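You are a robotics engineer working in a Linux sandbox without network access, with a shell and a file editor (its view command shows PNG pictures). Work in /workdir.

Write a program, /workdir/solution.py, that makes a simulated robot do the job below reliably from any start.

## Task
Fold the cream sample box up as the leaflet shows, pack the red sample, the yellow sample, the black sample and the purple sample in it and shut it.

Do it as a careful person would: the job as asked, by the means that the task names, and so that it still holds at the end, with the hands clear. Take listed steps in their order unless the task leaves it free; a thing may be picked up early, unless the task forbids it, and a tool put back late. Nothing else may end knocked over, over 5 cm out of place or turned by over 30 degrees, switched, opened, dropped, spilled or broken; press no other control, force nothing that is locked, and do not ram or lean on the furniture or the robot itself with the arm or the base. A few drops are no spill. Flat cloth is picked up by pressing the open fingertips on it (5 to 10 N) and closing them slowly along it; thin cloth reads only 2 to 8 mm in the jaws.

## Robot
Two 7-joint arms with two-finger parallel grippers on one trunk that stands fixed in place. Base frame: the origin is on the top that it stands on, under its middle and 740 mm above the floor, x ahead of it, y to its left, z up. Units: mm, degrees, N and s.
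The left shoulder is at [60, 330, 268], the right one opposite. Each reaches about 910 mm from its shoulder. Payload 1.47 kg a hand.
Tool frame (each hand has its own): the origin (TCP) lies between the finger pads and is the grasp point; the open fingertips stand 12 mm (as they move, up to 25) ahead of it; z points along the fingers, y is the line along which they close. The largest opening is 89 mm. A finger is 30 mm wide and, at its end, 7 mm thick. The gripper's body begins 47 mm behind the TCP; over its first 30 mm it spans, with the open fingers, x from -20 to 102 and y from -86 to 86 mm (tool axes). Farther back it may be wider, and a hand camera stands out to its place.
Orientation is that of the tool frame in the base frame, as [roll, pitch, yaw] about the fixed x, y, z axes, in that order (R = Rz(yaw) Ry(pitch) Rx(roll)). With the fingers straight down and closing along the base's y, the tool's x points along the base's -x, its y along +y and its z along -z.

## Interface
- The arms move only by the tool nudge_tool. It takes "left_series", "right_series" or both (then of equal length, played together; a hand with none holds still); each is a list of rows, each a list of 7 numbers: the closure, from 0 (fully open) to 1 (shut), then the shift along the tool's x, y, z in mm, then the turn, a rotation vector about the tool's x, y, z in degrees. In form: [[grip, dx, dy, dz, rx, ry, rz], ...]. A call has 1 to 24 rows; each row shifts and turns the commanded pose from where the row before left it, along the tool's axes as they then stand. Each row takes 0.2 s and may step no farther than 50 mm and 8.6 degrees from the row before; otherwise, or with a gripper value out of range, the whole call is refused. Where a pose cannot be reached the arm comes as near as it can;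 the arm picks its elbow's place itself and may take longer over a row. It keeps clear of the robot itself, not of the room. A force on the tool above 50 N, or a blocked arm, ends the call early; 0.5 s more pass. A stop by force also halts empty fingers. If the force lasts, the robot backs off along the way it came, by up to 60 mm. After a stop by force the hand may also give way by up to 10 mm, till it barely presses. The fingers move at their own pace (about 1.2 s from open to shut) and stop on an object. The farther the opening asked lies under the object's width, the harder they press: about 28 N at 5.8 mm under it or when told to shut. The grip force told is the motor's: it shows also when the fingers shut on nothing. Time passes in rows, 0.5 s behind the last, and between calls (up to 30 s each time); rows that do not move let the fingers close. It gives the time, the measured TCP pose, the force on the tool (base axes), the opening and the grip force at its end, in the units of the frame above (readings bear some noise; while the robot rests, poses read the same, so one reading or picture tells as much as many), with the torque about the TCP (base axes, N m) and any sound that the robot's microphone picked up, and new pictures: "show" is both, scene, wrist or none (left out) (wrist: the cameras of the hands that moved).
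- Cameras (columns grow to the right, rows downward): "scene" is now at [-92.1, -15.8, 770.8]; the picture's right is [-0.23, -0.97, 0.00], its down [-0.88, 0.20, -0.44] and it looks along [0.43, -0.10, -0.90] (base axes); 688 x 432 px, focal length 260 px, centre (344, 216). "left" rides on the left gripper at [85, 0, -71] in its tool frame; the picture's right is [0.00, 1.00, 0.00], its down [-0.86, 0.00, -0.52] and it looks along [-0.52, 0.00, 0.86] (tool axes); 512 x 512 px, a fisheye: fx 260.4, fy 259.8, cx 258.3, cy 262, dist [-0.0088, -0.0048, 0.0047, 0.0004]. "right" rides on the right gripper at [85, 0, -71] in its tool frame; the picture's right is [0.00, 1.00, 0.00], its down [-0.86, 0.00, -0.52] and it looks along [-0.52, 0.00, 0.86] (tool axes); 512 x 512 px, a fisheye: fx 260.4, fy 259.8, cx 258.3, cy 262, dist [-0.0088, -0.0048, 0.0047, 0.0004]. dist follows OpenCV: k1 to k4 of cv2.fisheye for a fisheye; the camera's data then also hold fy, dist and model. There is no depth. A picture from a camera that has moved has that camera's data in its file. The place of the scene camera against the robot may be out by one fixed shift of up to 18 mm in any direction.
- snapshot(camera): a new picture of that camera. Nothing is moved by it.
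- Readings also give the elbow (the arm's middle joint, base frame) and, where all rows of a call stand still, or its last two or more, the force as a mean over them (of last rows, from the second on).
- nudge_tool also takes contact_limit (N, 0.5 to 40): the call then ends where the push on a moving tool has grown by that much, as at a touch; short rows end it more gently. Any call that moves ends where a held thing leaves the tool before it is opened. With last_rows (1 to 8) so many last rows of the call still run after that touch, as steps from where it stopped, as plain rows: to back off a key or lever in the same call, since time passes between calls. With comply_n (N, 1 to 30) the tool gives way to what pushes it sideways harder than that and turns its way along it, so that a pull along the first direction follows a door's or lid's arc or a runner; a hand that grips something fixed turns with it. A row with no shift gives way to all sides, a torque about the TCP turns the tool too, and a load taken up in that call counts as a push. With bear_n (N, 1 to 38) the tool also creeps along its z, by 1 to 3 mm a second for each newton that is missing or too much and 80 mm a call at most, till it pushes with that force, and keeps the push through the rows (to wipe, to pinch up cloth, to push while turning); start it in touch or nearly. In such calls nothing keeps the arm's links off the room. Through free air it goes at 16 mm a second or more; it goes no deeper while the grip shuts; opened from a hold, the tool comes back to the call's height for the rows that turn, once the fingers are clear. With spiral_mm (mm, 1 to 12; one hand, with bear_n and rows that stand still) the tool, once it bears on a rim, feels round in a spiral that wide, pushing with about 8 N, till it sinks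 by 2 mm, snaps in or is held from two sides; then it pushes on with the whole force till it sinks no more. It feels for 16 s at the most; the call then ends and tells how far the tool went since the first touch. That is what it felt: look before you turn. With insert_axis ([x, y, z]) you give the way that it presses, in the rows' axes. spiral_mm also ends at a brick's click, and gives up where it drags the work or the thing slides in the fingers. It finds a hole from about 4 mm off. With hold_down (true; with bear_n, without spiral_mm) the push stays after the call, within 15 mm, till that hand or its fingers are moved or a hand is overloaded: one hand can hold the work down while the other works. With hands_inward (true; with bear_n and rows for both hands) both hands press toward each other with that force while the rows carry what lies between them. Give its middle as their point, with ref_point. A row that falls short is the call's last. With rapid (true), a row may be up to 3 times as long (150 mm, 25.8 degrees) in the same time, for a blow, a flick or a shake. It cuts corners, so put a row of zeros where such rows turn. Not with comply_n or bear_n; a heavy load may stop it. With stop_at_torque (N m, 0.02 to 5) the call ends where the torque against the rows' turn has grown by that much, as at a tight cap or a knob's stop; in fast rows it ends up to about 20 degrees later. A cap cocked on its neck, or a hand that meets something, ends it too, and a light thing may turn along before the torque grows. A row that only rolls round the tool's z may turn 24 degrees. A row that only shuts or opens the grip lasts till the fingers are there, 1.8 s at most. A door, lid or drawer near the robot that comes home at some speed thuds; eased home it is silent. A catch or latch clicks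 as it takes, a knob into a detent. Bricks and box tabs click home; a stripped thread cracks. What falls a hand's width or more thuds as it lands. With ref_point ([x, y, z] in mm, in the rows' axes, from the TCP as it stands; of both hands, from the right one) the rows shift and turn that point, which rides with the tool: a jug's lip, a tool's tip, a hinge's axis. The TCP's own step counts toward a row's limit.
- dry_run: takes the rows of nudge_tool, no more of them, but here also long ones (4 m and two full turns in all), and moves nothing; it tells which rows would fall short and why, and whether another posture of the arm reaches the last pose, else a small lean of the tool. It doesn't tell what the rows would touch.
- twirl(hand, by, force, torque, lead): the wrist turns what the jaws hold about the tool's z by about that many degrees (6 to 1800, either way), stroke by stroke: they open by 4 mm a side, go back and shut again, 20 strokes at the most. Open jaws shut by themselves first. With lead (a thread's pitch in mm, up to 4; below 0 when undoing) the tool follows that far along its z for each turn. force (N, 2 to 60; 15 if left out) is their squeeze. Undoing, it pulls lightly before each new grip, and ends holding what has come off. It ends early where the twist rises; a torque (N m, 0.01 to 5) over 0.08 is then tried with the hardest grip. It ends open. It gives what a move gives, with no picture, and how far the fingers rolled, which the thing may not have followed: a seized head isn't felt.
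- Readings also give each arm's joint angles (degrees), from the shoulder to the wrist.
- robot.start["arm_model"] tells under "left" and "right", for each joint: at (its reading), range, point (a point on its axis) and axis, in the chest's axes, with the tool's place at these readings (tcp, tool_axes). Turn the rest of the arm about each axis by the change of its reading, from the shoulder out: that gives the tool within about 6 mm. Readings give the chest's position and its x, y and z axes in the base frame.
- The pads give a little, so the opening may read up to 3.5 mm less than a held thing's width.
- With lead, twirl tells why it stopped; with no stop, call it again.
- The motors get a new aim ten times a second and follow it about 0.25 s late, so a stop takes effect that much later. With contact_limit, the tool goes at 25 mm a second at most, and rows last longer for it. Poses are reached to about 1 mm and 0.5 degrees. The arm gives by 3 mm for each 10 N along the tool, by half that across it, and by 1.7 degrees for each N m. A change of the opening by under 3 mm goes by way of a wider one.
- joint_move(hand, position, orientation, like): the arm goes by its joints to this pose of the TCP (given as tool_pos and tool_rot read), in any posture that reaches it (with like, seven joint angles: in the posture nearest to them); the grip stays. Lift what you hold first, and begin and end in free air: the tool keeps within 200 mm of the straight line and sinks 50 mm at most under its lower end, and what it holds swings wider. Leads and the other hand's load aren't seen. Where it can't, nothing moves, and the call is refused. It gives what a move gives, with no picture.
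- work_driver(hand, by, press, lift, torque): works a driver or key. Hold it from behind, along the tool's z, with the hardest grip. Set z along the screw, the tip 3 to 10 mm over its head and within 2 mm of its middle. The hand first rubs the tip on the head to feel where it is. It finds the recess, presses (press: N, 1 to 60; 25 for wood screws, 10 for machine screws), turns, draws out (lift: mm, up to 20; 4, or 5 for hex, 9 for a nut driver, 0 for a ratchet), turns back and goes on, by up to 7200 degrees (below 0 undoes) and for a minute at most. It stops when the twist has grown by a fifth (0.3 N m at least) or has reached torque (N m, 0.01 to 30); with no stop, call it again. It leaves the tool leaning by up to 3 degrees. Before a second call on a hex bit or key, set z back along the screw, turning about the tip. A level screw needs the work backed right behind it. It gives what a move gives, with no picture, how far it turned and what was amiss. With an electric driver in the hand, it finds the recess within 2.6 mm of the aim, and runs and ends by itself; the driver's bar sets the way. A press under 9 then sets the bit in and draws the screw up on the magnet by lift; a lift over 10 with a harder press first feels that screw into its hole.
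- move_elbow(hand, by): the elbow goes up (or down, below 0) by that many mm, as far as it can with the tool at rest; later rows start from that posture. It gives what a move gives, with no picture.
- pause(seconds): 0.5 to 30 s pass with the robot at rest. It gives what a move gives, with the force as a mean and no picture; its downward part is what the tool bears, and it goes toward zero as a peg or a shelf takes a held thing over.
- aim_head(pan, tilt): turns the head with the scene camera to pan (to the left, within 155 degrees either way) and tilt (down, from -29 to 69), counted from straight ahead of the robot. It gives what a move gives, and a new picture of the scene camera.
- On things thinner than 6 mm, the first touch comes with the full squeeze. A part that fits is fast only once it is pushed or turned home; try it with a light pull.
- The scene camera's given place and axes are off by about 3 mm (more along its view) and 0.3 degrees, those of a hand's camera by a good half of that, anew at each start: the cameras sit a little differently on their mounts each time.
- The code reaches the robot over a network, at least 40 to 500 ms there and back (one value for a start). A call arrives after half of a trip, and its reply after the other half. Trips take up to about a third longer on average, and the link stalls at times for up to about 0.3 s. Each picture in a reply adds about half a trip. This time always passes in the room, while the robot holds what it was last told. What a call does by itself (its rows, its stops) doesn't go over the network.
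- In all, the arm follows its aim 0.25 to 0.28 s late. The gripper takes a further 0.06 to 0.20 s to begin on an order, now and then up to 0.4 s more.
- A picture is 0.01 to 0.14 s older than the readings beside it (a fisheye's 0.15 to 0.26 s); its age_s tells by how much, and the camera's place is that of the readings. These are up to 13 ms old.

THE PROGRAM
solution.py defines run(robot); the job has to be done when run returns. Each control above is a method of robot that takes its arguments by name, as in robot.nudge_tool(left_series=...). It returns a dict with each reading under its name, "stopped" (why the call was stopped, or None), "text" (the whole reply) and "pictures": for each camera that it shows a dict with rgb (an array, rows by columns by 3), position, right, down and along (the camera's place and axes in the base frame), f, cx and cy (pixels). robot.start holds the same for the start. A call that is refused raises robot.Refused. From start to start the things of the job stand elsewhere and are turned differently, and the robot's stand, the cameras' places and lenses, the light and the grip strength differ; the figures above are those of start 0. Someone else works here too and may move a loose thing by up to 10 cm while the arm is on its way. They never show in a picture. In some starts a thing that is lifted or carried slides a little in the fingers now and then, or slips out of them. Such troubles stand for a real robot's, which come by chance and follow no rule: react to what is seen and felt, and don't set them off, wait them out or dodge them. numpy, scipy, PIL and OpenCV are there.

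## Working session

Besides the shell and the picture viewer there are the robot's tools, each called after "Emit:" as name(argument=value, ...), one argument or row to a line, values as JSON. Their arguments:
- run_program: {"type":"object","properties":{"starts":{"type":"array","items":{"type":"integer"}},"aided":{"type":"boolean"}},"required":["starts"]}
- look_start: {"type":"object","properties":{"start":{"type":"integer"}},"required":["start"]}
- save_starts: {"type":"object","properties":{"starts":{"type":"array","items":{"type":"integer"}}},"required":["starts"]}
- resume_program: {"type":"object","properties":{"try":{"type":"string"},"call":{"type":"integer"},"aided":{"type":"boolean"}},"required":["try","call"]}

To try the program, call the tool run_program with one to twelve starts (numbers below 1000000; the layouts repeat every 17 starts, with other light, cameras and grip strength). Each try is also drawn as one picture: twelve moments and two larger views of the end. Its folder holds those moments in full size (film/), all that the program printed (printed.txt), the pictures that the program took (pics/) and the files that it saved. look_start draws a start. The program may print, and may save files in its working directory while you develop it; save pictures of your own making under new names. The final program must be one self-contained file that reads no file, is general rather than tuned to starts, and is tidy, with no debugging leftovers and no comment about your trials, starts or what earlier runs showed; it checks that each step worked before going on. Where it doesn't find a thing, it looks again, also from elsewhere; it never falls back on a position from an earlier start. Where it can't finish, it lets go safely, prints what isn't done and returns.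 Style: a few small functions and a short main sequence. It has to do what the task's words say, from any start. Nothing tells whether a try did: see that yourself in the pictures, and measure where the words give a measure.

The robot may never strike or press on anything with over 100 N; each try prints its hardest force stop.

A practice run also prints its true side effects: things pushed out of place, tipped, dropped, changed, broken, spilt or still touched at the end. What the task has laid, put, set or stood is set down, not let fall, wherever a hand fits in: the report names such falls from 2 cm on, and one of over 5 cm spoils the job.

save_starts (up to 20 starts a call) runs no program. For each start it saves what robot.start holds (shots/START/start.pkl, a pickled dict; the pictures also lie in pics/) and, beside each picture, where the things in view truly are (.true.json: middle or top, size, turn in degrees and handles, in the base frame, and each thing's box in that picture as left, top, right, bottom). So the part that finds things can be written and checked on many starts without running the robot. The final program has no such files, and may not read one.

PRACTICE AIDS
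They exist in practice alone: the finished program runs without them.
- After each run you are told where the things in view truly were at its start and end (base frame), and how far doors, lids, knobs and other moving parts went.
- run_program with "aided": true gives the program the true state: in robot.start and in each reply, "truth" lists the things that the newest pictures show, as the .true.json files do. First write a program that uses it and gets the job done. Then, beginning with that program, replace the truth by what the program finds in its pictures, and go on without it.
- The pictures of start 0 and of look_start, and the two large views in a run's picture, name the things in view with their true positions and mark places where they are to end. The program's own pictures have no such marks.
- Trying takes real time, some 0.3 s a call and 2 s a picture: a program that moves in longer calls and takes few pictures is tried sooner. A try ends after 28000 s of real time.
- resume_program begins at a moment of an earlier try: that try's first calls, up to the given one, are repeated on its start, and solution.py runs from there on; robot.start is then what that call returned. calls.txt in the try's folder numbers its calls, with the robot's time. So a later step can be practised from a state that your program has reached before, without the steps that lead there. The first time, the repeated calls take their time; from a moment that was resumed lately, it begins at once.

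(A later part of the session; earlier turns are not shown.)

Emit:
run_program(
  starts=[0,13,14,5],
  aided=true,
)

```text
start 0: the program ran to its end; ended at 201 s after 159 calls; force stops 8, the hardest at 50 N; side effects: none; picture: runs/080_start0/film.png
truly, at the start (base frame, mm): cream sample box middle [185.0, -178.0, 2.0], turned -161.0 degrees; red sample middle [190.0, 189.0, 18.0], turned -34.0 degrees; cream sample box inside top [185.0, -179.0, 3.0], turned -161.0 degrees; yellow sample middle [253.0, 147.0, 18.0], turned -34.0 degrees; black sample middle [232.0, 252.0, 18.0], turned -34.0 degrees; purple sample middle [295.0, 210.0, 18.0], turned -34.0 degrees; cream sample box left front ear middle [259.0, -56.0, 2.0], turned to -0.0 degrees (shut 90.0, open 0.0); cream sample box left side middle [288.0, -143.0, 2.0], turned to 0.0 degrees (shut 90.0, open 0.0); sample board middle [242.0, 200.0, 4.0], turned -34.0 degrees; cream sample box left back ear middle [316.0, -227.0, 2.0], turned to 0.0 degrees (shut 90.0, open 0.0)
truly, at the end (base frame, mm): cream sample box middle [347.0, -73.0, 2.0], turned -168.0 degrees; red sample middle [190.0, 189.0, 18.0], turned -34.0 degrees; cream sample box inside top [347.0, -75.0, 3.0], turned -168.0 degrees; yellow sample middle [253.0, 147.0, 18.0], turned -34.0 degrees; black sample middle [232.0, 252.0, 18.0], turned -34.0 degrees; purple sample middle [295.0, 210.0, 18.0], turned -34.0 degrees; cream sample box lid flap middle [399.0, -320.0, 2.0], turned to -0.0 degrees (shut 90.0, open 0.0); cream sample box left lid wing middle [480.0, -225.0, 2.0], turned to 0.1 degrees (shut 90.0, open 0.0); cream sample box lid middle [383.0, -243.0, 2.0], turned to -0.0 degrees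 (shut 90.0, open 0.0); cream sample box right lid wing middle [287.0, -266.0, 2.0], turned to 0.0 degrees (shut 90.0, open 0.0); cream sample box left back ear middle [472.0, -137.0, 2.0], turned to 0.2 degrees (shut 90.0, open 0.0); cream sample box back wall middle [365.0, -160.0, 2.0], turned to 0.0 degrees (shut 90.0, open 0.0); cream sample box right back ear middle [259.0, -183.0, 2.0], turned to 0.2 degrees (shut 90.0, open 0.0); sample board middle [242.0, 200.0, 4.0], turned -34.0 degrees; cream sample box left side middle [453.0, -50.0, 2.0], turned to 0.3 degrees (shut 90.0, open 0.0); cream sample box left front ear middle [434.0, 39.0, 2.0], turned to 0.0 degrees (shut 90.0, open 0.0)
truly, parts that move: cream sample box left front ear turns from 90 (shut) to 0 (open) degrees: -0 at the start, -0 to -0 on the way, 0 at the end; cream sample box left side turns from 90 (shut) to 0 (open) degrees: 0 at the start, 0 to 0.3 on the way, 0.3 at the end; cream sample box left back ear turns from 90 (shut) to 0 (open) degrees: 0 at the start, 0 to 0.3 on the way, 0.2 at the end; cream sample box left lid wing turns from 90 (shut) to 0 (open) degrees: 0 at the start, 0 to 0.1 on the way, 0.1 at the end; cream sample box lid flap turns from 90 (shut) to 0 (open) degrees: 0 at the start, 0 to 0 on the way, -0 at the end; cream sample box lid turns from 90 (shut) to 0 (open) degrees: -0 at the start, -0 to -0 on the way, -0 at the end; cream sample box back wall turns from 90 (shut) to 0 (open) degrees: -0 at the start, -0 to 0.2 on the way, 0 at the end; cream sample box front wall turns from 90 (shut) to 0 (open) degrees: -0 at the start, -0 to -0 on the way, 0 at the end
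t=201.0 real=352

start 13: the program ran to its end; ended at 418 s after 258 calls; force stops 1, the hardest at 54 N; side effects: none; picture: runs/080_start13/film.png
truly, at the start (base frame, mm): cream sample box middle [196.0, 4.0, 2.0], turned 85.0 degrees; red sample middle [314.0, 256.0, 18.0], turned 155.0 degrees; cream sample box inside top [194.0, 4.0, 3.0], turned 85.0 degrees; yellow sample middle [245.0, 289.0, 18.0], turned 155.0 degrees; black sample middle [282.0, 188.0, 18.0], turned 155.0 degrees; purple sample middle [213.0, 220.0, 18.0], turned 155.0 degrees; cream sample box inner wall middle [336.0, -9.0, 2.0], turned to 0.0 degrees (shut 90.0, open 0.0); cream sample box wall top middle [311.0, -7.0, 2.0], turned to -0.0 degrees (shut 90.0, open 0.0); cream sample box front wall middle [285.0, -5.0, 2.0], turned to -0.0 degrees (shut 90.0, open 0.0); cream sample box right front ear middle [297.0, 104.0, 2.0], turned to -0.0 degrees (shut 90.0, open 0.0); cream sample box left front ear middle [277.0, -113.0, 2.0], turned to -0.0 degrees (shut 90.0, open 0.0); cream sample box right side middle [206.0, 112.0, 2.0], turned to 0.0 degrees (shut 90.0, open 0.0); folded blue work t-shirt middle [162.0, 714.0, 29.0], turned 91.0 degrees; sample board middle [263.0, 238.0, 4.0], turned 155.0 degrees; folded blue work t-shirt middle [144.0, 709.0, 9.0], turned 89.0 degrees; cream sample box left side middle [186.0, -105.0, 2.0], turned to 0.0 degrees (shut 90.0, open 0.0)
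truly, at the end (base frame, mm): cream sample box middle [315.0, -83.0, 2.0], turned -98.0 degrees; red sample middle [314.0, 256.0, 18.0], turned 155.0 degrees; cream sample box inside top [317.0, -83.0, 3.0], turned -98.0 degrees; yellow sample middle [245.0, 289.0, 18.0], turned 155.0 degrees; black sample middle [282.0, 188.0, 18.0], turned 155.0 degrees; purple sample middle [213.0, 220.0, 18.0], turned 155.0 degrees; cream sample box wall top middle [252.0, -74.0, 47.0], turned to 86.2 degrees (shut 90.0, open 0.0); cream sample box inner wall middle [256.0, -74.0, 25.0], turned to 92.9 degrees (shut 90.0, open 0.0); cream sample box front wall middle [249.0, -73.0, 24.0], turned to 89.4 degrees (shut 90.0, open 0.0); cream sample box left side middle [328.0, 2.0, 24.0], turned to 90.1 degrees (shut 90.0, open 0.0); cream sample box right side middle [303.0, -169.0, 24.0], turned to 90.1 degrees (shut 90.0, open 0.0); cream sample box left back ear middle [415.0, -1.0, 24.0], turned to -21.3 degrees (shut 90.0, open 0.0); cream sample box right back ear middle [386.0, -192.0, 24.0], turned to -24.5 degrees (shut 90.0, open 0.0); cream sample box back wall middle [404.0, -96.0, 2.0], turned to -0.3 degrees (shut 90.0, open 0.0); sample board middle [263.0, 238.0, 4.0], turned 155.0 degrees; cream sample box left lid wing middle [504.0, -11.0, 0.0], turned to 0.0 degrees (shut 90.0, open 0.0)
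truly, parts that move: cream sample box inner wall turns from 90 (shut) to 0 (open) degrees: 0 at the start, 0 to 133.1 on the way, 92.9 at the end; cream sample box wall top turns from 90 (shut) to 0 (open) degrees: -0 at the start, -0 to 87.8 on the way, 86.2 at the end; cream sample box front wall turns from 90 (shut) to 0 (open) degrees: -0 at the start, -0.2 to 90.7 on the way, 89.4 at the end; cream sample box right front ear turns from 90 (shut) to 0 (open) degrees: -0 at the start, -52.8 to 155.5 on the way, 89.6 at the end; cream sample box left front ear turns from 90 (shut) to 0 (open) degrees: -0 at the start, -47.8 to 151.4 on the way, 89.6 at the end; cream sample box right side turns from 90 (shut) to 0 (open) degrees: 0 at the start, 0 to 152.9 on the way, 90.1 at the end; cream sample box left side turns from 90 (shut) to 0 (open) degrees: 0 at the start, 0 to 151.5 on the way, 90.1 at the end; cream sample box back wall turns from 90 (shut) to 0 (open) degrees: -0 at the start, -0.7 to 1.1 on the way, -0.3 at the end
t=417.5 real=751 Lbe=-21 Lfe=90 Ls=90 Rbe=-24 Rfe=90 Rs=90 fw=89 iw=93 wt=86

start 14: the program ran to its end; ended at 280 s after 174 calls; force stops 8, the hardest at 50 N; side effects: none; picture: runs/080_start14/film.png
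truly, at the start (base frame, mm): cream sample box middle [264.0, -173.0, 2.0], turned 168.0 degrees; red sample middle [188.0, 255.0, 18.0], turned -61.0 degrees; cream sample box inside top [264.0, -174.0, 3.0], turned 168.0 degrees; yellow sample middle [225.0, 189.0, 18.0], turned -61.0 degrees; black sample middle [255.0, 292.0, 18.0], turned -61.0 degrees; purple sample middle [292.0, 226.0, 18.0], turned -61.0 degrees; cream sample box left front ear middle [391.0, -106.0, 2.0], turned to -0.0 degrees (shut 90.0, open 0.0); cream sample box inner wall middle [294.0, -35.0, 2.0], turned to 0.0 degrees (shut 90.0, open 0.0); cream sample box wall top middle [289.0, -60.0, 2.0], turned to -0.0 degrees (shut 90.0, open 0.0); cream sample box front wall middle [283.0, -85.0, 2.0], turned to -0.0 degrees (shut 90.0, open 0.0); cream sample box left side middle [371.0, -196.0, 2.0], turned to 0.0 degrees (shut 90.0, open 0.0); sample board middle [240.0, 240.0, 4.0], turned -61.0 degrees; cream sample box right front ear middle [177.0, -60.0, 2.0], turned to -0.0 degrees (shut 90.0, open 0.0); cream sample box left back ear middle [352.0, -282.0, 2.0], turned to 0.0 degrees (shut 90.0, open 0.0); folded blue work t-shirt middle [161.0, 614.0, 29.0], turned 91.0 degrees; folded blue work t-shirt middle [144.0, 609.0, 9.0], turned 89.0 degrees
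truly, at the end (base frame, mm): cream sample box middle [337.0, -34.0, 2.0], turned -161.0 degrees; red sample middle [188.0, 255.0, 18.0], turned -61.0 degrees; cream sample box inside top [337.0, -36.0, 3.0], turned -161.0 degrees; yellow sample middle [225.0, 189.0, 18.0], turned -61.0 degrees; black sample middle [255.0, 292.0, 18.0], turned -61.0 degrees; purple sample middle [292.0, 226.0, 18.0], turned -61.0 degrees; cream sample box lid flap middle [420.0, -273.0, 2.0], turned to -0.0 degrees (shut 90.0, open 0.0); cream sample box lid middle [394.0, -198.0, 2.0], turned to -0.0 degrees (shut 90.0, open 0.0); cream sample box left lid wing middle [488.0, -168.0, 2.0], turned to 0.0 degrees (shut 90.0, open 0.0); cream sample box right lid wing middle [302.0, -233.0, 2.0], turned to 0.1 degrees (shut 90.0, open 0.0); cream sample box left back ear middle [455.0, -86.0, 23.0], turned to -12.2 degrees (shut 90.0, open 0.0); cream sample box left front ear middle [396.0, 83.0, 23.0], turned to -12.2 degrees (shut 90.0, open 0.0); cream sample box back wall middle [366.0, -119.0, 2.0], turned to 0.0 degrees (shut 90.0, open 0.0); sample board middle [240.0, 240.0, 4.0], turned -61.0 degrees; cream sample box right back ear middle [263.0, -154.0, 2.0], turned to 0.3 degrees (shut 90.0, open 0.0); cream sample box inner wall middle [290.0, 98.0, 2.0], turned to -0.0 degrees (shut 90.0, open 0.0)
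truly, parts that move: cream sample box left front ear turns from 90 (shut) to 0 (open) degrees: -0 at the start, -28.9 to -0 on the way, -12.2 at the end; cream sample box inner wall turns from 90 (shut) to 0 (open) degrees: 0 at the start, 0 to 0 on the way, -0 at the end; cream sample box wall top turns from 90 (shut) to 0 (open) degrees: -0 at the start, -0 to -0 on the way, -0 at the end; cream sample box front wall turns from 90 (shut) to 0 (open) degrees: -0 at the start, -0 to -0 on the way, 0 at the end; cream sample box left side turns from 90 (shut) to 0 (open) degrees: 0 at the start, 0 to 147 on the way, 84.5 at the end; cream sample box right front ear turns from 90 (shut) to 0 (open) degrees: -0 at the start, -0 to 0.1 on the way, 0.1 at the end; cream sample box left back ear turns from 90 (shut) to 0 (open) degrees: 0 at the start, -28.8 to 0.2 on the way, -12.2 at the end; cream sample box left lid wing turns from 90 (shut) to 0 (open) degrees: 0 at the start, 0 to 0 on the way, 0 at the end
t=280.1 real=457 Lbe=-12 Lfe=-12

start 5: the program ran to its end; ended at 472 s after 305 calls; force stops 0; side effects: none; picture: runs/080_start5/film.png
truly, at the start (base frame, mm): cream sample box middle [167.0, 125.0, 2.0], turned -76.0 degrees; red sample middle [239.0, -159.0, 18.0], turned 165.0 degrees; cream sample box inside top [168.0, 125.0, 3.0], turned -76.0 degrees; yellow sample middle [166.0, -140.0, 18.0], turned 165.0 degrees; black sample middle [220.0, -232.0, 18.0], turned 165.0 degrees; purple sample middle [146.0, -213.0, 18.0], turned 165.0 degrees; folded blue work t-shirt middle [189.0, -564.0, 29.0], turned -89.0 degrees; folded blue work t-shirt middle [206.0, -559.0, 9.0], turned -91.0 degrees; cream sample box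 right lid wing middle [361.0, 71.0, 2.0], turned to 0.0 degrees (shut 90.0, open 0.0); cream sample box lid flap middle [412.0, 186.0, 2.0], turned to 0.0 degrees (shut 90.0, open 0.0); cream sample box right back ear middle [279.0, 41.0, 2.0], turned to 0.0 degrees (shut 90.0, open 0.0); cream sample box lid middle [335.0, 167.0, 2.0], turned to -0.0 degrees (shut 90.0, open 0.0); cream sample box back wall middle [253.0, 146.0, 2.0], turned to -0.0 degrees (shut 90.0, open 0.0); cream sample box right side middle [193.0, 19.0, 2.0], turned to 0.0 degrees (shut 90.0, open 0.0); cream sample box left lid wing middle [314.0, 263.0, 2.0], turned to 0.0 degrees (shut 90.0, open 0.0)
truly, at the end (base frame, mm): cream sample box middle [423.0, 92.0, 2.0], turned -129.0 degrees; red sample middle [239.0, -159.0, 18.0], turned 165.0 degrees; cream sample box inside top [424.0, 91.0, 3.0], turned -129.0 degrees; yellow sample middle [166.0, -140.0, 18.0], turned 165.0 degrees; black sample middle [220.0, -232.0, 18.0], turned 165.0 degrees; purple sample middle [146.0, -213.0, 18.0], turned 165.0 degrees; cream sample box left front ear middle [411.0, 180.0, 27.0], turned to 87.3 degrees (shut 90.0, open 0.0); cream sample box right front ear middle [334.0, 87.0, 26.0], turned to 85.7 degrees (shut 90.0, open 0.0); cream sample box right side middle [367.0, 23.0, 24.0], turned to 86.0 degrees (shut 90.0, open 0.0); cream sample box left side middle [479.0, 161.0, 24.0], turned to 83.8 degrees (shut 90.0, open 0.0); cream sample box front wall middle [353.0, 148.0, 2.0], turned to 0.4 degrees (shut 90.0, open 0.0); cream sample box wall top middle [333.0, 164.0, 2.0], turned to 9.1 degrees (shut 90.0, open 0.0); cream sample box inner wall middle [314.0, 180.0, 9.0], turned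 to 5.7 degrees (shut 90.0, open 0.0); cream sample box right back ear middle [430.0, -38.0, 23.0], turned to -18.3 degrees (shut 90.0, open 0.0); cream sample box left back ear middle [551.0, 112.0, 23.0], turned to -16.6 degrees (shut 90.0, open 0.0); cream sample box back wall middle [492.0, 36.0, 2.0], turned to -0.1 degrees (shut 90.0, open 0.0)
truly, parts that move: cream sample box right lid wing turns from 90 (shut) to 0 (open) degrees: 0 at the start, 0 to 0 on the way, 0 at the end; cream sample box lid flap turns from 90 (shut) to 0 (open) degrees: 0 at the start, 0 to 0 on the way, 0 at the end; cream sample box right back ear turns from 90 (shut) to 0 (open) degrees: 0 at the start, -43.2 to 0.1 on the way, -18.3 at the end; cream sample box lid turns from 90 (shut) to 0 (open) degrees: -0 at the start, -0.3 to 0.3 on the way, -0 at the end; cream sample box back wall turns from 90 (shut) to 0 (open) degrees: -0 at the start, -1.6 to 0.4 on the way, -0.1 at the end; cream sample box right side turns from 90 (shut) to 0 (open) degrees: 0 at the start, 0 to 150.4 on the way, 86 at the end; cream sample box left lid wing turns from 90 (shut) to 0 (open) degrees: 0 at the start, 0 to 0.1 on the way, 0 at the end; cream sample box left back ear turns from 90 (shut) to 0 (open) degrees: 0 at the start, -40.7 to 0.2 on the way, -16.6 at the end
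t=472.1 real=815 Lbe=-17 Lfe=87 Ls=84 Rbe=-18 Rfe=86 Rs=86 iw=6 wt=9
```

```bash
cd /workdir; for d in runs/080*; do echo $d; cat $d/brief.txt; done
```

```text
runs/080_start0
survey [ 185. -177.  559.] err [-0.3 -0.9 -0.4]
slide r [335 -57 559] [-42 -37  -6]
slide l [338 -64 553] [ 3 -1 -2]
#21 r8  Rs=0/0 Rfe=0/0 Rbe=0/0
Setback: stopped in row 6 (right hand): the force on the tool passed its limit at 50 N (the readings are from after the
#53 r5  Rs=0/0 Rfe=0/0 Rbe=0/0
Setback: stopped in row 5 (right hand): the force on the tool passed its limit at 50 N (the readings are from after the
#66 r5  Rs=0/0 Rfe=0/0 Rbe=0/0
Setback: stopped in row 5 (right hand): the force on the tool passed its limit at 50 N (the readings are from after the
#80 r2  Rs=0/0 Rfe=0/0 Rbe=0/0
Setback: stopped in row 6 (right hand): the force on the tool passed its limit at 50 N (the readings are from after the
slide l [334 -60 551] [ 3 -2  0]
#94 r11  Rs=0/0 Rfe=0/0 Rbe=0/0
Setback: stopped in row 5 (right hand): the force on the tool passed its limit at 50 N (the readings are from after the
#116 r8  Rs=0/0 Rfe=0/0 Rbe=0/0
Setback: stopped in row 5 (right hand): the force on the tool passed its limit at 50 N (the readings are from after the
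#130 r8  Rs=0/0 Rfe=0/0 Rbe=0/0
Setback: stopped in row 6 (right hand): the force on the tool passed its limit at 50 N (the readings are from after the
#143 r5  Rs=0/-0 Rfe=0/0 Rbe=0/0
Setback: stopped in row 6 (right hand): the force on the tool passed its limit at 50 N (the readings are from after the
Not done: right side, left side, right front ear, left front ear, front wall, right back ear, left back ear, l
t=201.0 real=352 
runs/080_start13
survey [197.   4.  85.] err [ 0.4 -0.7 -0.5]
slide l [332 -26  85] [-17  -3   2]
#21 r30  Ls=88/86 Lfe=-28/-22 Lbe=-28/-22
#50 l9  Rs=88/87 Rfe=-28/-25 Rbe=-28/-25
#69 r70  Lfe=90/87
#85 l48  Rfe=20/90
Setback: the right front ear has not stayed folded
#101 l48  Rfe=20/92
Setback: the right front ear has not stayed folded
#116 l49  Rfe=90/92
slide l [290 -42 255] [0 0 0]
#132 r21  fw=0/0 wt=0/8 iw=40/8
Setback: the inner wall is not between the fingers
ERR [-1.6 -3.8 -0.1]
#164 r25  fw=0/0 wt=0/9 iw=40/9
Setback: the inner wall is not between the fingers
ERR [-1.5 -4.2  0.1]
#178 r35  fw=0/0 wt=0/9 iw=40/9
Setback: the inner wall is not between the fingers
#193 r37  fw=0/1 wt=0/8 iw=40/8
Setback: stopped in row 6 (right hand): the force on the tool passed its limit at 54 N (the readings are from after the
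#218 r26  fw=89/89 wt=87/86 iw=93/93
t=417.5 real=751 Lbe=-21 Lfe=90 Ls=90 Rbe=-24 Rfe=90 Rs=90 fw=89 iw=93 wt=86
runs/080_start14
survey [ 264. -171.  168.] err [ 0.3 -1.4  0. ]
slide l [219 -36 168] [  9 -44   1]
#21 r8  Ls=88/85 Lfe=-28/-12 Lbe=-28/-12
slide l [318 -20 199] [-1  1  0]
#50 r24  Rs=0/0 Rfe=0/0 Rbe=0/0
Setback: stopped in row 6 (right hand): the force on the tool passed its limit at 50 N (the readings are from after the
#75 r24  Rs=0/0 Rfe=0/0 Rbe=0/0
Setback: stopped in row 6 (right hand): the force on the tool passed its limit at 50 N (the readings are from after the
#88 r23  Rs=0/0 Rfe=0/0 Rbe=0/0
Setback: stopped in row 5 (right hand): the force on the tool passed its limit at 50 N (the readings are from after the
#103 r23  Rs=0/0 Rfe=0/0 Rbe=0/0
Setback: stopped in row 6 (right hand): the force on the tool passed its limit at 50 N (the readings are from after the
#116 r23  Rs=0/0 Rfe=0/0 Rbe=0/0
Setback: stopped in row 5 (right hand): the force on the tool passed its limit at 50 N (the readings are from after the
#130 r20  Rs=0/0 Rfe=0/0 Rbe=0/0
Setback: stopped in row 6 (right hand): the force on the tool passed its limit at 50 N (the readings are from after the
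#144 r17  Rs=0/0 Rfe=0/0 Rbe=0/0
Setback: stopped in row 5 (right hand): the force on the tool passed its limit at 50 N (the readings are from after the
#158 r17  Rs=0/0 Rfe=0/0 Rbe=0/0
Setback: stopped in row 6 (right hand): the force on the tool passed its limit at 50 N (the readings are from after the
Not done: right side, right front ear, left front ear, front wall, right back ear, left back ear, lid flap, ri
t=280.1 real=457 Lbe=-12 Lfe=-12
runs/080_start5
survey [166. 125. 284.] err [-0.3 -1.2  0.1]
slide l [406  20 284] [-118   44    6]
#22 r8  Rs=88/86 Rfe=-28/-18 Rbe=-28/-18
slide l [362  33 250] [-1  1  0]
#51 l43  Ls=88/85 Lfe=-28/-17 Lbe=-28/-17
#82 l30  Lfe=90/87
#98 r26  Rfe=90/88
#114 l28  fw=0/0 wt=0/10 iw=40/7
Setback: the inner wall is not between the fingers
ERR [ 0.2 -4.1 -0.2]
#134 l28  fw=0/0 wt=0/9 iw=40/6
Setback: nothing bears the fingers
#168 l9  fw=0/0 wt=0/9 iw=40/6
Setback: the inner wall is not between the fingers
ERR [ 0.3 -4.2 -0.1]
#182 l8  fw=0/-0 wt=0/9 iw=40/6
Setback: nothing bears the fingers
#217 l11  fw=0/0 wt=0/9 iw=40/6
Setback: the inner wall is not between the fingers
#233 l11  fw=0/0 wt=0/9 iw=40/6
Setback: the inner wall is not between the fingers
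ERR [ 0.2 -4.3 -0.1]
#248 l11  fw=0/0 wt=0/9 iw=40/6
Setback: the tabs have not clicked home
t=472.1 real=815 Lbe=-17 Lfe=87 Ls=84 Rbe=-18 Rfe=86 Rs=86 iw=6 wt=9
```

```bash
cd /workdir; awk '/BEGIN/{n++} n==1' runs/080_start0/log.txt | tail -48 | cut -c1-190; echo ------; awk '/BEGIN/{n++} n==2' runs/080_start14/log.txt | tail -36| cut -c1-190
```

```text
===== BEGIN right side r8  [340.6 -64.6 550.9]
#40 joint_move {'hand': 'left', 'position': [385.0, -56.0, 135.0], 'like': [45.0, -10.0, 0.0, 140.0, 0.0, 55.0, 56.0], 'orientation': [180.0, 11.0, 11.0]} t=73.6 
    l tip[-39.7   0.3 111.2] F[ 0.1  0.8 -0.5] g0.0/22.5 q[ 38  17   9 110   8  59  53]
      T [ 340.   -65.2 -168.7] 
#41 joint_move {'hand': 'right', 'position': [187.0, -94.0, 135.0], 'like': [7.0, -10.0, 55.0, 140.0, 0.0, 55.0, -129.0], 'orientation': [180.0, 0.0, -169.0]} t=77.1 
    r tip[156.3  -0.4 110.8] F[ 0.3 -0.5  0.3] g0.2/21.3 q[  37  -37   26  163   19   53 -145]
      T [ 340.   -65.2 -168.7] 
#42 snapshot {'camera': 'left'} t=77.1 
#43 snapshot {'camera': 'right'} t=77.1 
   LOOK ['l', 'r'] moved 0.9 err [-0.2  0.1 -0.3] | 
#44 nudge_tool {'l': 4} t=79.3 
    l tip[-40.4  -1.3  11.7] F[-0.5 -0.  -0.3] g0.0/22.3 q[ 39  27   9 114   8  46  51]
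      T [ 340.   -65.2 -168.7] 
#45 nudge_tool {'l': 7} t=81.3 
    l tip[-41.4   0.4   5.3] F[ 1.  -2.5 11. ] g0.0/21.7 q[ 39  28   8 114   8  44  52]
      T [ 341.   -66.6 -168.9] 
#46 nudge_tool {'l': 3} t=82.5 
    l tip[-41.6   1.3   5.2] F[ 4.3 -7.1 21.2] g0.0/21.8 q[ 39  28   8 114   7  44  52]
      T [ 342.   -67.4 -168.9] 
#47 nudge_tool {'l': 2} t=83.6 
    l tip[-42.    1.8   5.1] F[ 3.8 -9.6 26.7] g0.0/21.9 q[ 39  28   8 114   7  44  52]
      T [ 342.2  -67.6 -169.1] 
#48 snapshot {'camera': 'right'} t=83.6 
   LOOK ['r'] moved 2.7 err [ 0.5 -0.5  0. ] | 
#49 nudge_tool {'r': 3} t=85.0 
    l tip[-41.1  -0.1   5. ] F[ 4.5 -8.6 27.5] g0.0/21.9 q[ 39  28   8 114   7  44  52]
    r tip[157.5  -0.9   6.6] F[0.  0.2 0. ] g0.2/21.0 q[  35  -14   32  170   19   24 -142]
      T [ 342.6  -68.  -168.8] 
#50 nudge_tool {'r': 6} t=86.7 stopped in row 6 (right hand): the force on the tool passed its limit at 50 N (the readings are from after the stop); the commanded pose is now the measured on
    l tip[-41.5  -0.1   5.7] F[-0.1 -1.7  2. ] g0.0/21.8 q[ 39  28   8 114   7  44  52]
    r tip[150.2  -0.5   0. ] F[-0.8  1.1  2.3] g0.2/21.3 q[  33  -11   32  169   16   21 -142]
      T [ 343.   -68.2 -168.7] 
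#51 nudge_tool {'l': 5, 'r': 5} t=88.3 
    l tip[-41.1   0.3 109.9] F[-0.7  0.2 -0.7] g0.0/22.6 q[ 38  17   9 110   8  58  53]
    r tip[151.1  -0.1 109.6] F[-0.4 -0.   0.1] g0.2/20.8 q[  38  -36   24  163   18   52 -145]
      T [ 343.   -68.2 -168.7] 
#52 snapshot {'camera': 'left'} t=88.3 
#53 snapshot {'camera': 'right'} t=88.3 
   LOOK ['l', 'r'] moved 1.0 err [ 0.2 -0.8 -0.3] | 
===== #21 r8  Rs=0/0 Rfe=0/0 Rbe=0/0
===== Setback: stopped in row 6 (right hand): the force on the tool passed its limit at 50 N (the readings are from after the
------
    l tip[-40.1   0.2 111.7] F[ 0.4 -0.4  0.1] g0.2/19.7 q[ 37   7   8 124  11  55  57]
      T [ 318.   -21.  -160.6] Lbe=-12 Lfe=-12 Ls=85
#64 joint_move {'hand': 'right', 'position': [170.0, -72.0, 135.0], 'like': [12.0, -10.0, 55.0, 140.0, 0.0, 55.0, -132.0], 'orientation': [-180.0, 0.0, -161.0]} t=138.7 
    r tip[156.5   0.3 110.3] F[0.  1.  0.8] g0.0/19.6 q[  35  -36   33  161   24   53 -151]
      T [ 318.   -21.  -160.6] Lbe=-12 Lfe=-12 Ls=85
#65 snapshot {'camera': 'left'} t=138.7 
#66 snapshot {'camera': 'right'} t=138.7 
   LOOK ['l', 'r'] moved 0.7 err [ 0.1 -1.1  0.1] | Lbe=-28 Lfe=-28 Ls=88
#67 nudge_tool {'l': 4} t=141.6 
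    l tip[-40.9   0.9  12.8] F[-1.  -0.2  0.6] g0.2/20.3 q[ 37  19   8 128  12  40  54]
      T [ 318.   -21.  -160.6] Lbe=-12 Lfe=-12 Ls=85
#68 nudge_tool {'l': 7} t=143.8 
    l tip[-40.5   0.6   5.5] F[ 2.  -3.8 12.3] g0.2/18.6 q[ 37  20   8 128  12  38  54]
      T [ 318.6  -21.4 -160.5] Lbe=-12 Lfe=-12 Ls=85
#69 nudge_tool {'l': 3} t=145.3 
    l tip[-41.2   2.1   4.9] F[ 5.1 -8.2 25.4] g0.2/18.9 q[ 37  20   8 128  11  38  55]
      T [ 319.8  -22.2 -160.7] Lbe=-12 Lfe=-12 Ls=85
#70 snapshot {'camera': 'right'} t=145.3 
   LOOK ['r'] moved 1.7 err [ 0.3 -1.5  0.1] | Lbe=-28 Lfe=-28 Ls=88
#71 nudge_tool {'r': 3} t=147.4 
    l tip[-40.3   1.    4.9] F[ 4.4 -7.9 25. ] g0.2/19.3 q[ 37  20   8 128  11  38  55]
    r tip[156.7  -0.6   4.2] F[-0.3  0.7  0. ] g0.0/20.0 q[  30  -11   42  167   20   23 -146]
      T [ 320.   -22.4 -160.8] Lbe=-12 Lfe=-12 Ls=85
#72 nudge_tool {'r': 6} t=149.3 stopped in row 6 (right hand): the force on the tool passed its limit at 50 N (the readings are from after the stop); the commanded pose is now the measured o
    l tip[-40.7   0.8   5.7] F[ 0.5 -0.7  3.6] g0.2/19.4 q[ 37  20   8 128  11  38  55]
    r tip[151.4  -0.1   0. ] F[-0.4  0.8  1.5] g0.0/20.4 q[  28   -9   42  166   17   21 -146]
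      T [ 320.   -22.6 -160.8] Lbe=-12 Lfe=-12 Ls=85
#73 nudge_tool {'l': 5, 'r': 5} t=151.2 
    l tip[-39.5   0.8 110.2] F[0.2 0.  0.4] g0.2/20.3 q[ 36   7   8 124  11  54  57]
    r tip[151.2  -0.1 109.8] F[0.2 0.  0.2] g0.0/20.8 q[  35  -35   32  161   23   52 -152]
      T [ 320.   -22.6 -160.8] Lbe=-12 Lfe=-12 Ls=85
#74 snapshot {'camera': 'left'} t=151.2 
#75 snapshot {'camera': 'right'} t=151.2 
   LOOK ['l', 'r'] moved 0.8 err [ 0.  -1.2  0.2] | Lbe=-28 Lfe=-28 Ls=88
===== #50 r24  Rs=0/0 Rfe=0/0 Rbe=0/0
===== Setback: stopped in row 6 (right hand): the force on the tool passed its limit at 50 N (the readings are from after the
```

```bash
cd /workdir; for s in 13 5 14; do awk '/BEGIN (left|right) side/{n++; k=0; print} n>0{k++; if(k>18&&k<62)print} /BEGIN.*ear/{exit}' runs/080_start$s/log.txt | grep -v "^      T\|snapshot" | cut -c1-130 | head -64 | awk '/tip/&&/ F\[/{print;next} /BEGIN/{print}' ; done | head -90; grep -n "def fold3" -A22 dev/ops.py
```

```text
===== BEGIN left side r30  [314.9 -28.3  86.1]
    l tip[39.2 -0.8  5.2] F[ 4.5  7.  26.4] g0.1/22.5 q[  9  11  38 148   3  15 129]
    l tip[38.5 -0.2  5.2] F[ 3.4  5.9 25.5] g0.1/22.0 q[  9  11  38 148   3  15 129]
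    r tip[-158.6   -1.8    7.3] F[-0.1 -0.9  0.6] g0.0/18.1 q[  0 -10  34 166  14  23 115]
    l tip[38.7 -0.4  5.2] F[ 4.3  6.1 25.5] g0.1/21.9 q[  9  11  38 148   3  15 129]
    r tip[-147.2   -1.7    0.1] F[-20.9  -2.7  12.9] g0.0/21.5 q[ -1  -6  36 164   9  21 121]
    l tip[41.3 -0.8  4.9] F[ 8.4  5.3 26.9] g0.1/21.7 q[  9  11  38 149   3  16 129]
    r tip[-139.8    2.6   20.6] F[-18.4   0.    5.3] g0.0/22.3 q[  2 -12  36 163  13  28 119]
    l tip[41.3 -0.9  4.9] F[ 8.8  5.2 26.9] g0.1/22.2 q[  9  11  38 149   3  16 129]
    r tip[-149.4    1.4   27.7] F[ 0.1 -0.3  0.4] g0.0/18.3 q[  3 -15  33 165  17  29 114]
    l tip[41.1 -1.   4.9] F[ 7.6  3.8 26. ] g0.1/21.7 q[  9  11  38 149   3  15 129]
    r tip[-147.7    1.4    2.2] F[-0.2  0.9 -0.7] g0.0/17.8 q[  0  -8  36 165  12  22 118]
    l tip[41.1 -1.1  4.9] F[ 8.   5.4 26. ] g0.1/22.3 q[  9  11  38 149   3  15 129]
    r tip[-74.4  -1.1  20.6] F[-14.2   2.4  19.1] g0.0/21.9 q[  1  -3  42 156   4  27 133]
    l tip[41.1 -1.2  4.9] F[ 7.6  5.2 25.9] g0.1/21.7 q[  9  11  38 149   3  15 129]
    r tip[-72.2  -1.3  17.6] F[-5.5 -0.5  8.5] g0.0/22.3 q[  0  -2  42 155   3  26 134]
    l tip[41.  -1.3  4.9] F[ 8.9  3.5 26.5] g0.1/21.6 q[  9  11  38 149   3  15 129]
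    r tip[-136.8    0.8   67. ] F[0.5 0.1 0.2] g0.0/17.9 q[  5 -23  32 162  19  40 114]
    l tip[ 42.   -1.3 111.3] F[ 0.1  0.8 -0.4] g0.1/20.9 q[ -1 -12  48 144  27  40 114]
    r tip[-137.8   -0.2  110.3] F[ 0.6  0.2 -0.5] g0.0/17.9 q[  5 -30  29 158  19  50 113]
===== BEGIN right side l9  [315.8 -27.   84.6]
    l tip[154.6   1.2   3.6] F[ 0.3  0.  -0.7] g0.1/21.0 q[-13   1  50 156  -2  23 123]
    r tip[-38.2  -0.3   5.3] F[-3.5  8.5 28.3] g0.0/21.9 q[ 13   3  33 158  25  12 118]
    l tip[146.4  -0.9   0.1] F[19.9  1.7 16.2] g0.1/21.6 q[-12   4  48 155  -9  23 130]
    r tip[-38.3  -0.6   5.3] F[-4.4  8.7 28.3] g0.0/21.9 q[ 13   3  33 158  24  12 118]
    l tip[138.5   0.3  23.8] F[14.7  0.8  3.7] g0.1/22.2 q[-11  -2  51 154   3  29 123]
    r tip[-39.6  -1.    4.9] F[-7.3  7.4 29.7] g0.0/22.3 q[ 13   3  33 158  23  13 119]
    l tip[149.7   0.3  28.5] F[ 0.  -0.1  0.3] g0.1/21.2 q[-10  -6  49 155   9  29 116]
    r tip[-39.6  -1.1   4.9] F[-7.3  7.6 28.7] g0.0/22.1 q[ 13   3  33 158  23  13 119]
    l tip[149.8   0.5   4.4] F[0.3 0.1 1.1] g0.1/20.7 q[-12   2  50 156  -3  23 125]
    r tip[-39.5  -1.2   4.9] F[-7.4  7.3 29.1] g0.0/22.2 q[ 13   3  33 158  23  13 119]
    l tip[74.4 -0.5 20.4] F[13.4  5.1 21.4] g0.1/22.4 q[ -8   9  54 146 -15  30 143]
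    r tip[-39.4  -1.5   4.9] F[-6.7  5.4 28.4] g0.0/21.5 q[ 13   3  33 157  23  13 119]
    l tip[72.2 -0.7 17.1] F[4.6 0.8 7.9] g0.1/22.1 q[ -7  10  53 146 -17  29 144]
    r tip[-39.4  -1.8   4.7] F[-7.7  6.1 29.2] g0.0/22.2 q[ 13   3  33 157  23  13 119]
    l tip[137.6  -0.1  66.7] F[ 0.5  0.2 -0.2] g0.1/20.7 q[ -9 -14  50 152  18  38 111]
    r tip[-39.2  -2.    4.7] F[-6.9  5.  27.2] g0.0/22.0 q[ 13   3  33 157  23  12 119]
    l tip[138.4  -2.4 110.6] F[-0.  -0.8 -0.2] g0.1/21.4 q[ -7 -22  46 149  21  49 108]
    r tip[-39.8  -2.4 112.4] F[ 0.3  0.5 -0.6] g0.0/18.5 q[ 12 -21  31 154  28  39 117]
===== BEGIN right side r8  [287.1  64.4 290.3]
    l tip[-39.8   0.9   2.7] F[-7.6 -7.3 28.9] g0.1/22.6 q[ 18  -6  36 167  46   9  30]
    l tip[-39.7   1.    2.7] F[-7.7 -6.5 27.6] g0.1/21.8 q[ 18  -6  36 167  46   9  30]
    r tip[154.   -0.6   3.9] F[-1.   0.3  0.3] g0.0/20.9 q[ -2   9  42 148 -13  26 121]
    l tip[-39.5   1.1   2.7] F[-8.1 -4.8 28.7] g0.1/21.7 q[ 18  -6  36 167  46   9  30]
    r tip[147.4   1.3   0.2] F[15.7  1.7  8.2] g0.0/21.8 q[  0  10  40 147 -17  26 125]
    l tip[-40.5   1.2   2.7] F[-8.1 -5.1 28.4] g0.1/22.6 q[ 18  -6  36 167  46   9  30]
    r tip[139.4   0.9  24.6] F[17.3  0.2  6.8] g0.0/22.2 q[ -1   5  44 147  -9  30 121]
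    l tip[-40.5   1.2   2.7] F[-8.7 -5.  27.1] g0.1/22.6 q[ 18  -6  36 167  46   9  30]
    r tip[149.8  -0.3  28.1] F[ 1.5  0.6 -0.5] g0.0/21.5 q[ -2   3  44 148  -4  30 115]
    l tip[-40.4   1.2   2.7] F[-8.2 -4.8 27.7] g0.1/21.8 q[ 18  -6  36 167  46   9  30]
    r tip[149.7   1.2   3.2] F[0.2 0.6 0.6] g0.0/21.8 q[ -4  10  44 148 -16  26 123]
    l tip[-40.3   1.3   2.6] F[-7.7 -4.8 28.3] g0.1/22.0 q[ 18  -6  36 167  46   9  30]
    r tip[76.   1.4 21.1] F[11.  -5.4 18.2] g0.0/21.8 q[  5  13  46 140 -18  32 134]
    l tip[-40.2   1.4   2.6] F[-7.8 -5.2 26.8] g0.1/22.3 q[ 18  -6  36 167  46   9  30]
    r tip[74.2  1.5 18.4] F[ 6.5 -2.7  8.1] g0.0/22.1 q[  5  14  45 140 -19  32 135]
    l tip[-40.1   1.5   2.6] F[-8.3 -4.1 28.3] g0.1/21.5 q[ 18  -6  36 167  46   9  30]
    r tip[137.4   1.   66.2] F[0.1 0.9 0.7] g0.0/21.5 q[ -4  -4  48 146   5  37 109]
    l tip[-40.    3.3 110.7] F[0.3 0.1 0.9] g0.1/21.7 q[ 16 -36  31 164  35  42  39]
    r tip[137.2   1.  109.5] F[-0.6  0.4 -0.3] g0.0/21.0 q[ -2 -12  45 143  12  46 104]
===== BEGIN left side l43  [361.1  33.9 249.8]
    r tip[38.2 -0.2  2.6] F[ 7.8 -5.4 30.2] g0.0/22.0 q[   8   15   36  146  -18   12 -102]
    l tip[-154.9   -1.4    7.9] F[ 0.5 -0.6  0. ] g0.0/22.4 q[-12   9  33 146 -12  27 102]
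    r tip[38.  -1.6  2.6] F[ 7.9 -5.4 29.6] g0.0/21.8 q[   8   16   36  146  -18   12 -102]
    l tip[-147.     0.8   -0.1] F[-13.3  -1.5   9. ] g0.0/22.3 q[ -9  11  32 145 -14  26 106]
    r tip[37.8 -1.4  2.6] F[ 8.1 -5.3 29.1] g0.0/22.2 q[   8   16   36  146  -18   12 -102]
    l tip[-138.2    0.8   26.6] F[-13.    0.8   4.7] g0.0/22.3 q[-10   6  35 145  -8  30 102]
    r tip[38.4 -1.4  2.6] F[ 8.2 -5.8 29.1] g0.0/21.7 q[   8   16   36  146  -18   12 -102]
    l tip[-150.7   -1.    28.2] F[0.  0.9 0.1] g0.0/23.2 q[-12   5  34 146  -6  30  98]
    r tip[38.4 -1.3  2.6] F[ 8.4 -5.1 29. ] g0.0/21.7 q[   8   16   36  146  -18   12 -102]
    l tip[-149.5   -1.4    2.7] F[0.5 0.4 0.6] g0.0/23.2 q[-10  10  32 146 -12  26 103]
    r tip[38.4 -1.2  2.7] F[ 8.6 -4.7 29.3] g0.0/21.7 q[   8   16   36  146  -18   12 -102]
    l tip[-75.5   0.8  22. ] F[-8.8 -6.  16.9] g0.0/22.1 q[ -7   9  40 143 -12  30 114]
    r tip[38.3 -1.   2.7] F[ 8.  -6.5 30.4] g0.0/22.0 q[   8   16   36  146  -18   12 -102]
    l tip[-73.5   1.2  19.4] F[-5.  -2.4  9.5] g0.0/22.0 q[ -6  10  40 143 -13  30 114]
    r tip[38.2 -0.9  2.7] F[ 7.6 -4.9 29.1] g0.0/22.1 q[   8   16   36  146  -18   12 -102]
    l tip[-136.     0.8   67. ] F[0.2 0.5 0.3] g0.0/22.4 q[-13  -2  39 144   2  38  94]
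    r tip[38.1 -0.8  2.7] F[ 7.5 -4.5 29.3] g0.0/22.0 q[   8   16   36  145  -18   12 -102]
    l tip[-135.     2.3  110.7] F[ 0.4  0.  -0.6] g0.0/22.7 q[-12  -9  38 141   8  46  90]
    r tip[ 41.3  -1.7 111.8] F[ 0.3  0.9 -0.5] g0.0/21.3 q[  -4   -9   52  143   21   34 -129]
===== BEGIN left side r8  [228.  -80.8 169.1]
    l tip[39.6  1.8  5.1] F[ 3.1 -8.6 28.1] g0.2/19.4 q[ 31  17  42 140 -46  30 -79]
    l tip[39.7  2.4  5.1] F[ 3.7 -7.9 29. ] g0.2/18.7 q[ 31  17  42 140 -46  30 -79]
    r tip[-155.9    1.2    5.7] F[0.5 0.3 0.7] g0.0/19.9 q[ -8  11  41 145 -16  27  57]
    l tip[39.7  2.6  5.1] F[ 4.8 -8.3 28.5] g0.2/18.9 q[ 31  17  42 140 -46  30 -79]
    r tip[-146.4   -0.2    0.2] F[-11.    2.6   2. ] g0.0/18.7 q[ -7  11  40 147 -18  25  60]
    l tip[39.7  3.2  5.1] F[ 4.8 -7.5 28.8] g0.2/18.3 q[ 31  17  42 140 -46  30 -79]
    r tip[-138.4   -0.2   26.7] F[-10.9   2.2   2.9] g0.0/18.8 q[ -9   3  45 148  -6  28  52]
    l tip[39.7  3.3  5.1] F[ 4.3 -8.2 27.9] g0.2/18.9 q[ 31  17  42 140 -46  30 -79]
    r tip[-150.1    0.9   27.4] F[-0.5 -0.2  0.1] g0.0/20.0 q[-10   5  44 146  -8  30  51]
    l tip[39.7  3.4  5.1] F[ 4.  -8.4 27.4] g0.2/18.7 q[ 31  17  42 140 -46  30 -79]
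180:def fold3(g,h,o,u,L,k,over=160,m=12,dwell=5,deep=2,N=9,top=56):
181-    o=np.array([o[0],o[1],1.5]);u3=np.array([u[0],u[1],0.]);ub=g.B[:3,:3]@u3
182-    Q=lambda a,b:g.P(o+u3*a+UP*b,(0,0,-1),u3,24.0,(-15,0))
183-    g.go(**{h:[(Q(L+10,40),1),Q(L+10,5)]})
184-    d=6
185-    for n in range(4):
186-        g.go(**{h:([Q(L+10,-3),Q(L+9,-3)] if n==0 else [])+[Q(L-d,-3)]},step=5)
187-        f=g.force(h)@ub;sh=(g.pose(h)-Q(L,-2))[:3,3]@ub
188-        print('seek',d,round(f,1),round(sh,1),g.force(h)[2],(g.pose(h)-Q(L,-1.5))[2,3])
189-        if f>N-1 or n==3:break
190-        d+=min(6,(N+0.5-f)/1.6)
191-    g.B=g.B.copy();g.B[:3,3]+=ub*sh;i=d+sh;print('i',i)
192-    path=[Q(*((L-np.interp(d,[0,30,top],[i,i,2]))*cs(d)+[0,-1.5])) for d in np.r_[np.arange(0,31,3),np.arange(36,top+1,5)]]
193-    g.go(**{h:path},step=6);g.st(h,'pass1',k)
194-    E=lambda a:Q(*(L*cs(a)+1.5*cs(a-90)-[0,m]))
195-    A=lambda a,o=1.5:Q(*((L-m)*cs(a)+o*cs(a-90)))
196-    g.go(**{h:[Q(L*0.85,L*0.8),Q(L+3,L*0.6),Q(L+3,2)]},step=20);g.st(h,'back',k)
197-    g.go(**{h:[E(a) for a in(24,33,41,51,61,72,83)]+[A(a) for a in np.arange(96,over,12)]+[A(over,1.5-deep)]},step=10);g.st(h,'over',k)
198-    g.r=g.robot.pause(seconds=dwell);g.st(h,'max',k)
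199-    g.go(**{h:[A(a,3) for a in np.linspace(over,0.6*over-15,5)[1:]]+[Q(L*0.8,L+20)]},step=20);g.st(h,'rest',k,cam=h)
200-def press(g,h,p,z,x,n=9):
201-    M=lambda d:g.P((p[0],p[1],d),z,x)
202-    g.go(**{h:[M(90)]});z0=3+15*abs(frame(z,x)[2,0])+5*abs(frame(z,x)[2,1]);g.go(**{h:[M(z0+4)]});g.go(**{h:[M(z0-n)]},step=2);g.st(h,'press',['box'])
--
248:def fold3(g,h,o,u,L,k,over=160,m=12,dwell=5,deep=2,N=10,top=56):
249-    for t in range(3):
250-        Q=lift1(g,h,o,u,L,k,N,top)
251-        if np.linalg.norm(g.force(h))>1.5:break
252-        g.go(**{h:[Q(L+10,50)]})
253-    E=lambda a:Q(*(L*cs(a)+1.5*cs(a-90)-[0,m]))
254-    A=lambda a,o=1.5:Q(*((L-m)*cs(a)+o*cs(a-90)))
255-    g.go(**{h:[Q(L*0.85,L*0.8),Q(L+3,L*0.6),Q(L+3,2)]},step=20);g.st(h,'back',k)
256-    g.go(**{h:[E(a) for a in(24,33,41,51,61,72,83)]+[A(a) for a in np.arange(96,over,12)]+[A(over,1.5-deep)]},step=10);g.st(h,'over',k)
257-    g.r=g.robot.pause(seconds=dwell);g.st(h,'max',k)
258-    g.go(**{h:[A(a,3) for a in np.linspace(over,0.6*over-15,5)[1:]]+[Q(L*0.8,L+20)]},step=20);g.st(h,'rest',k,cam=h)
```

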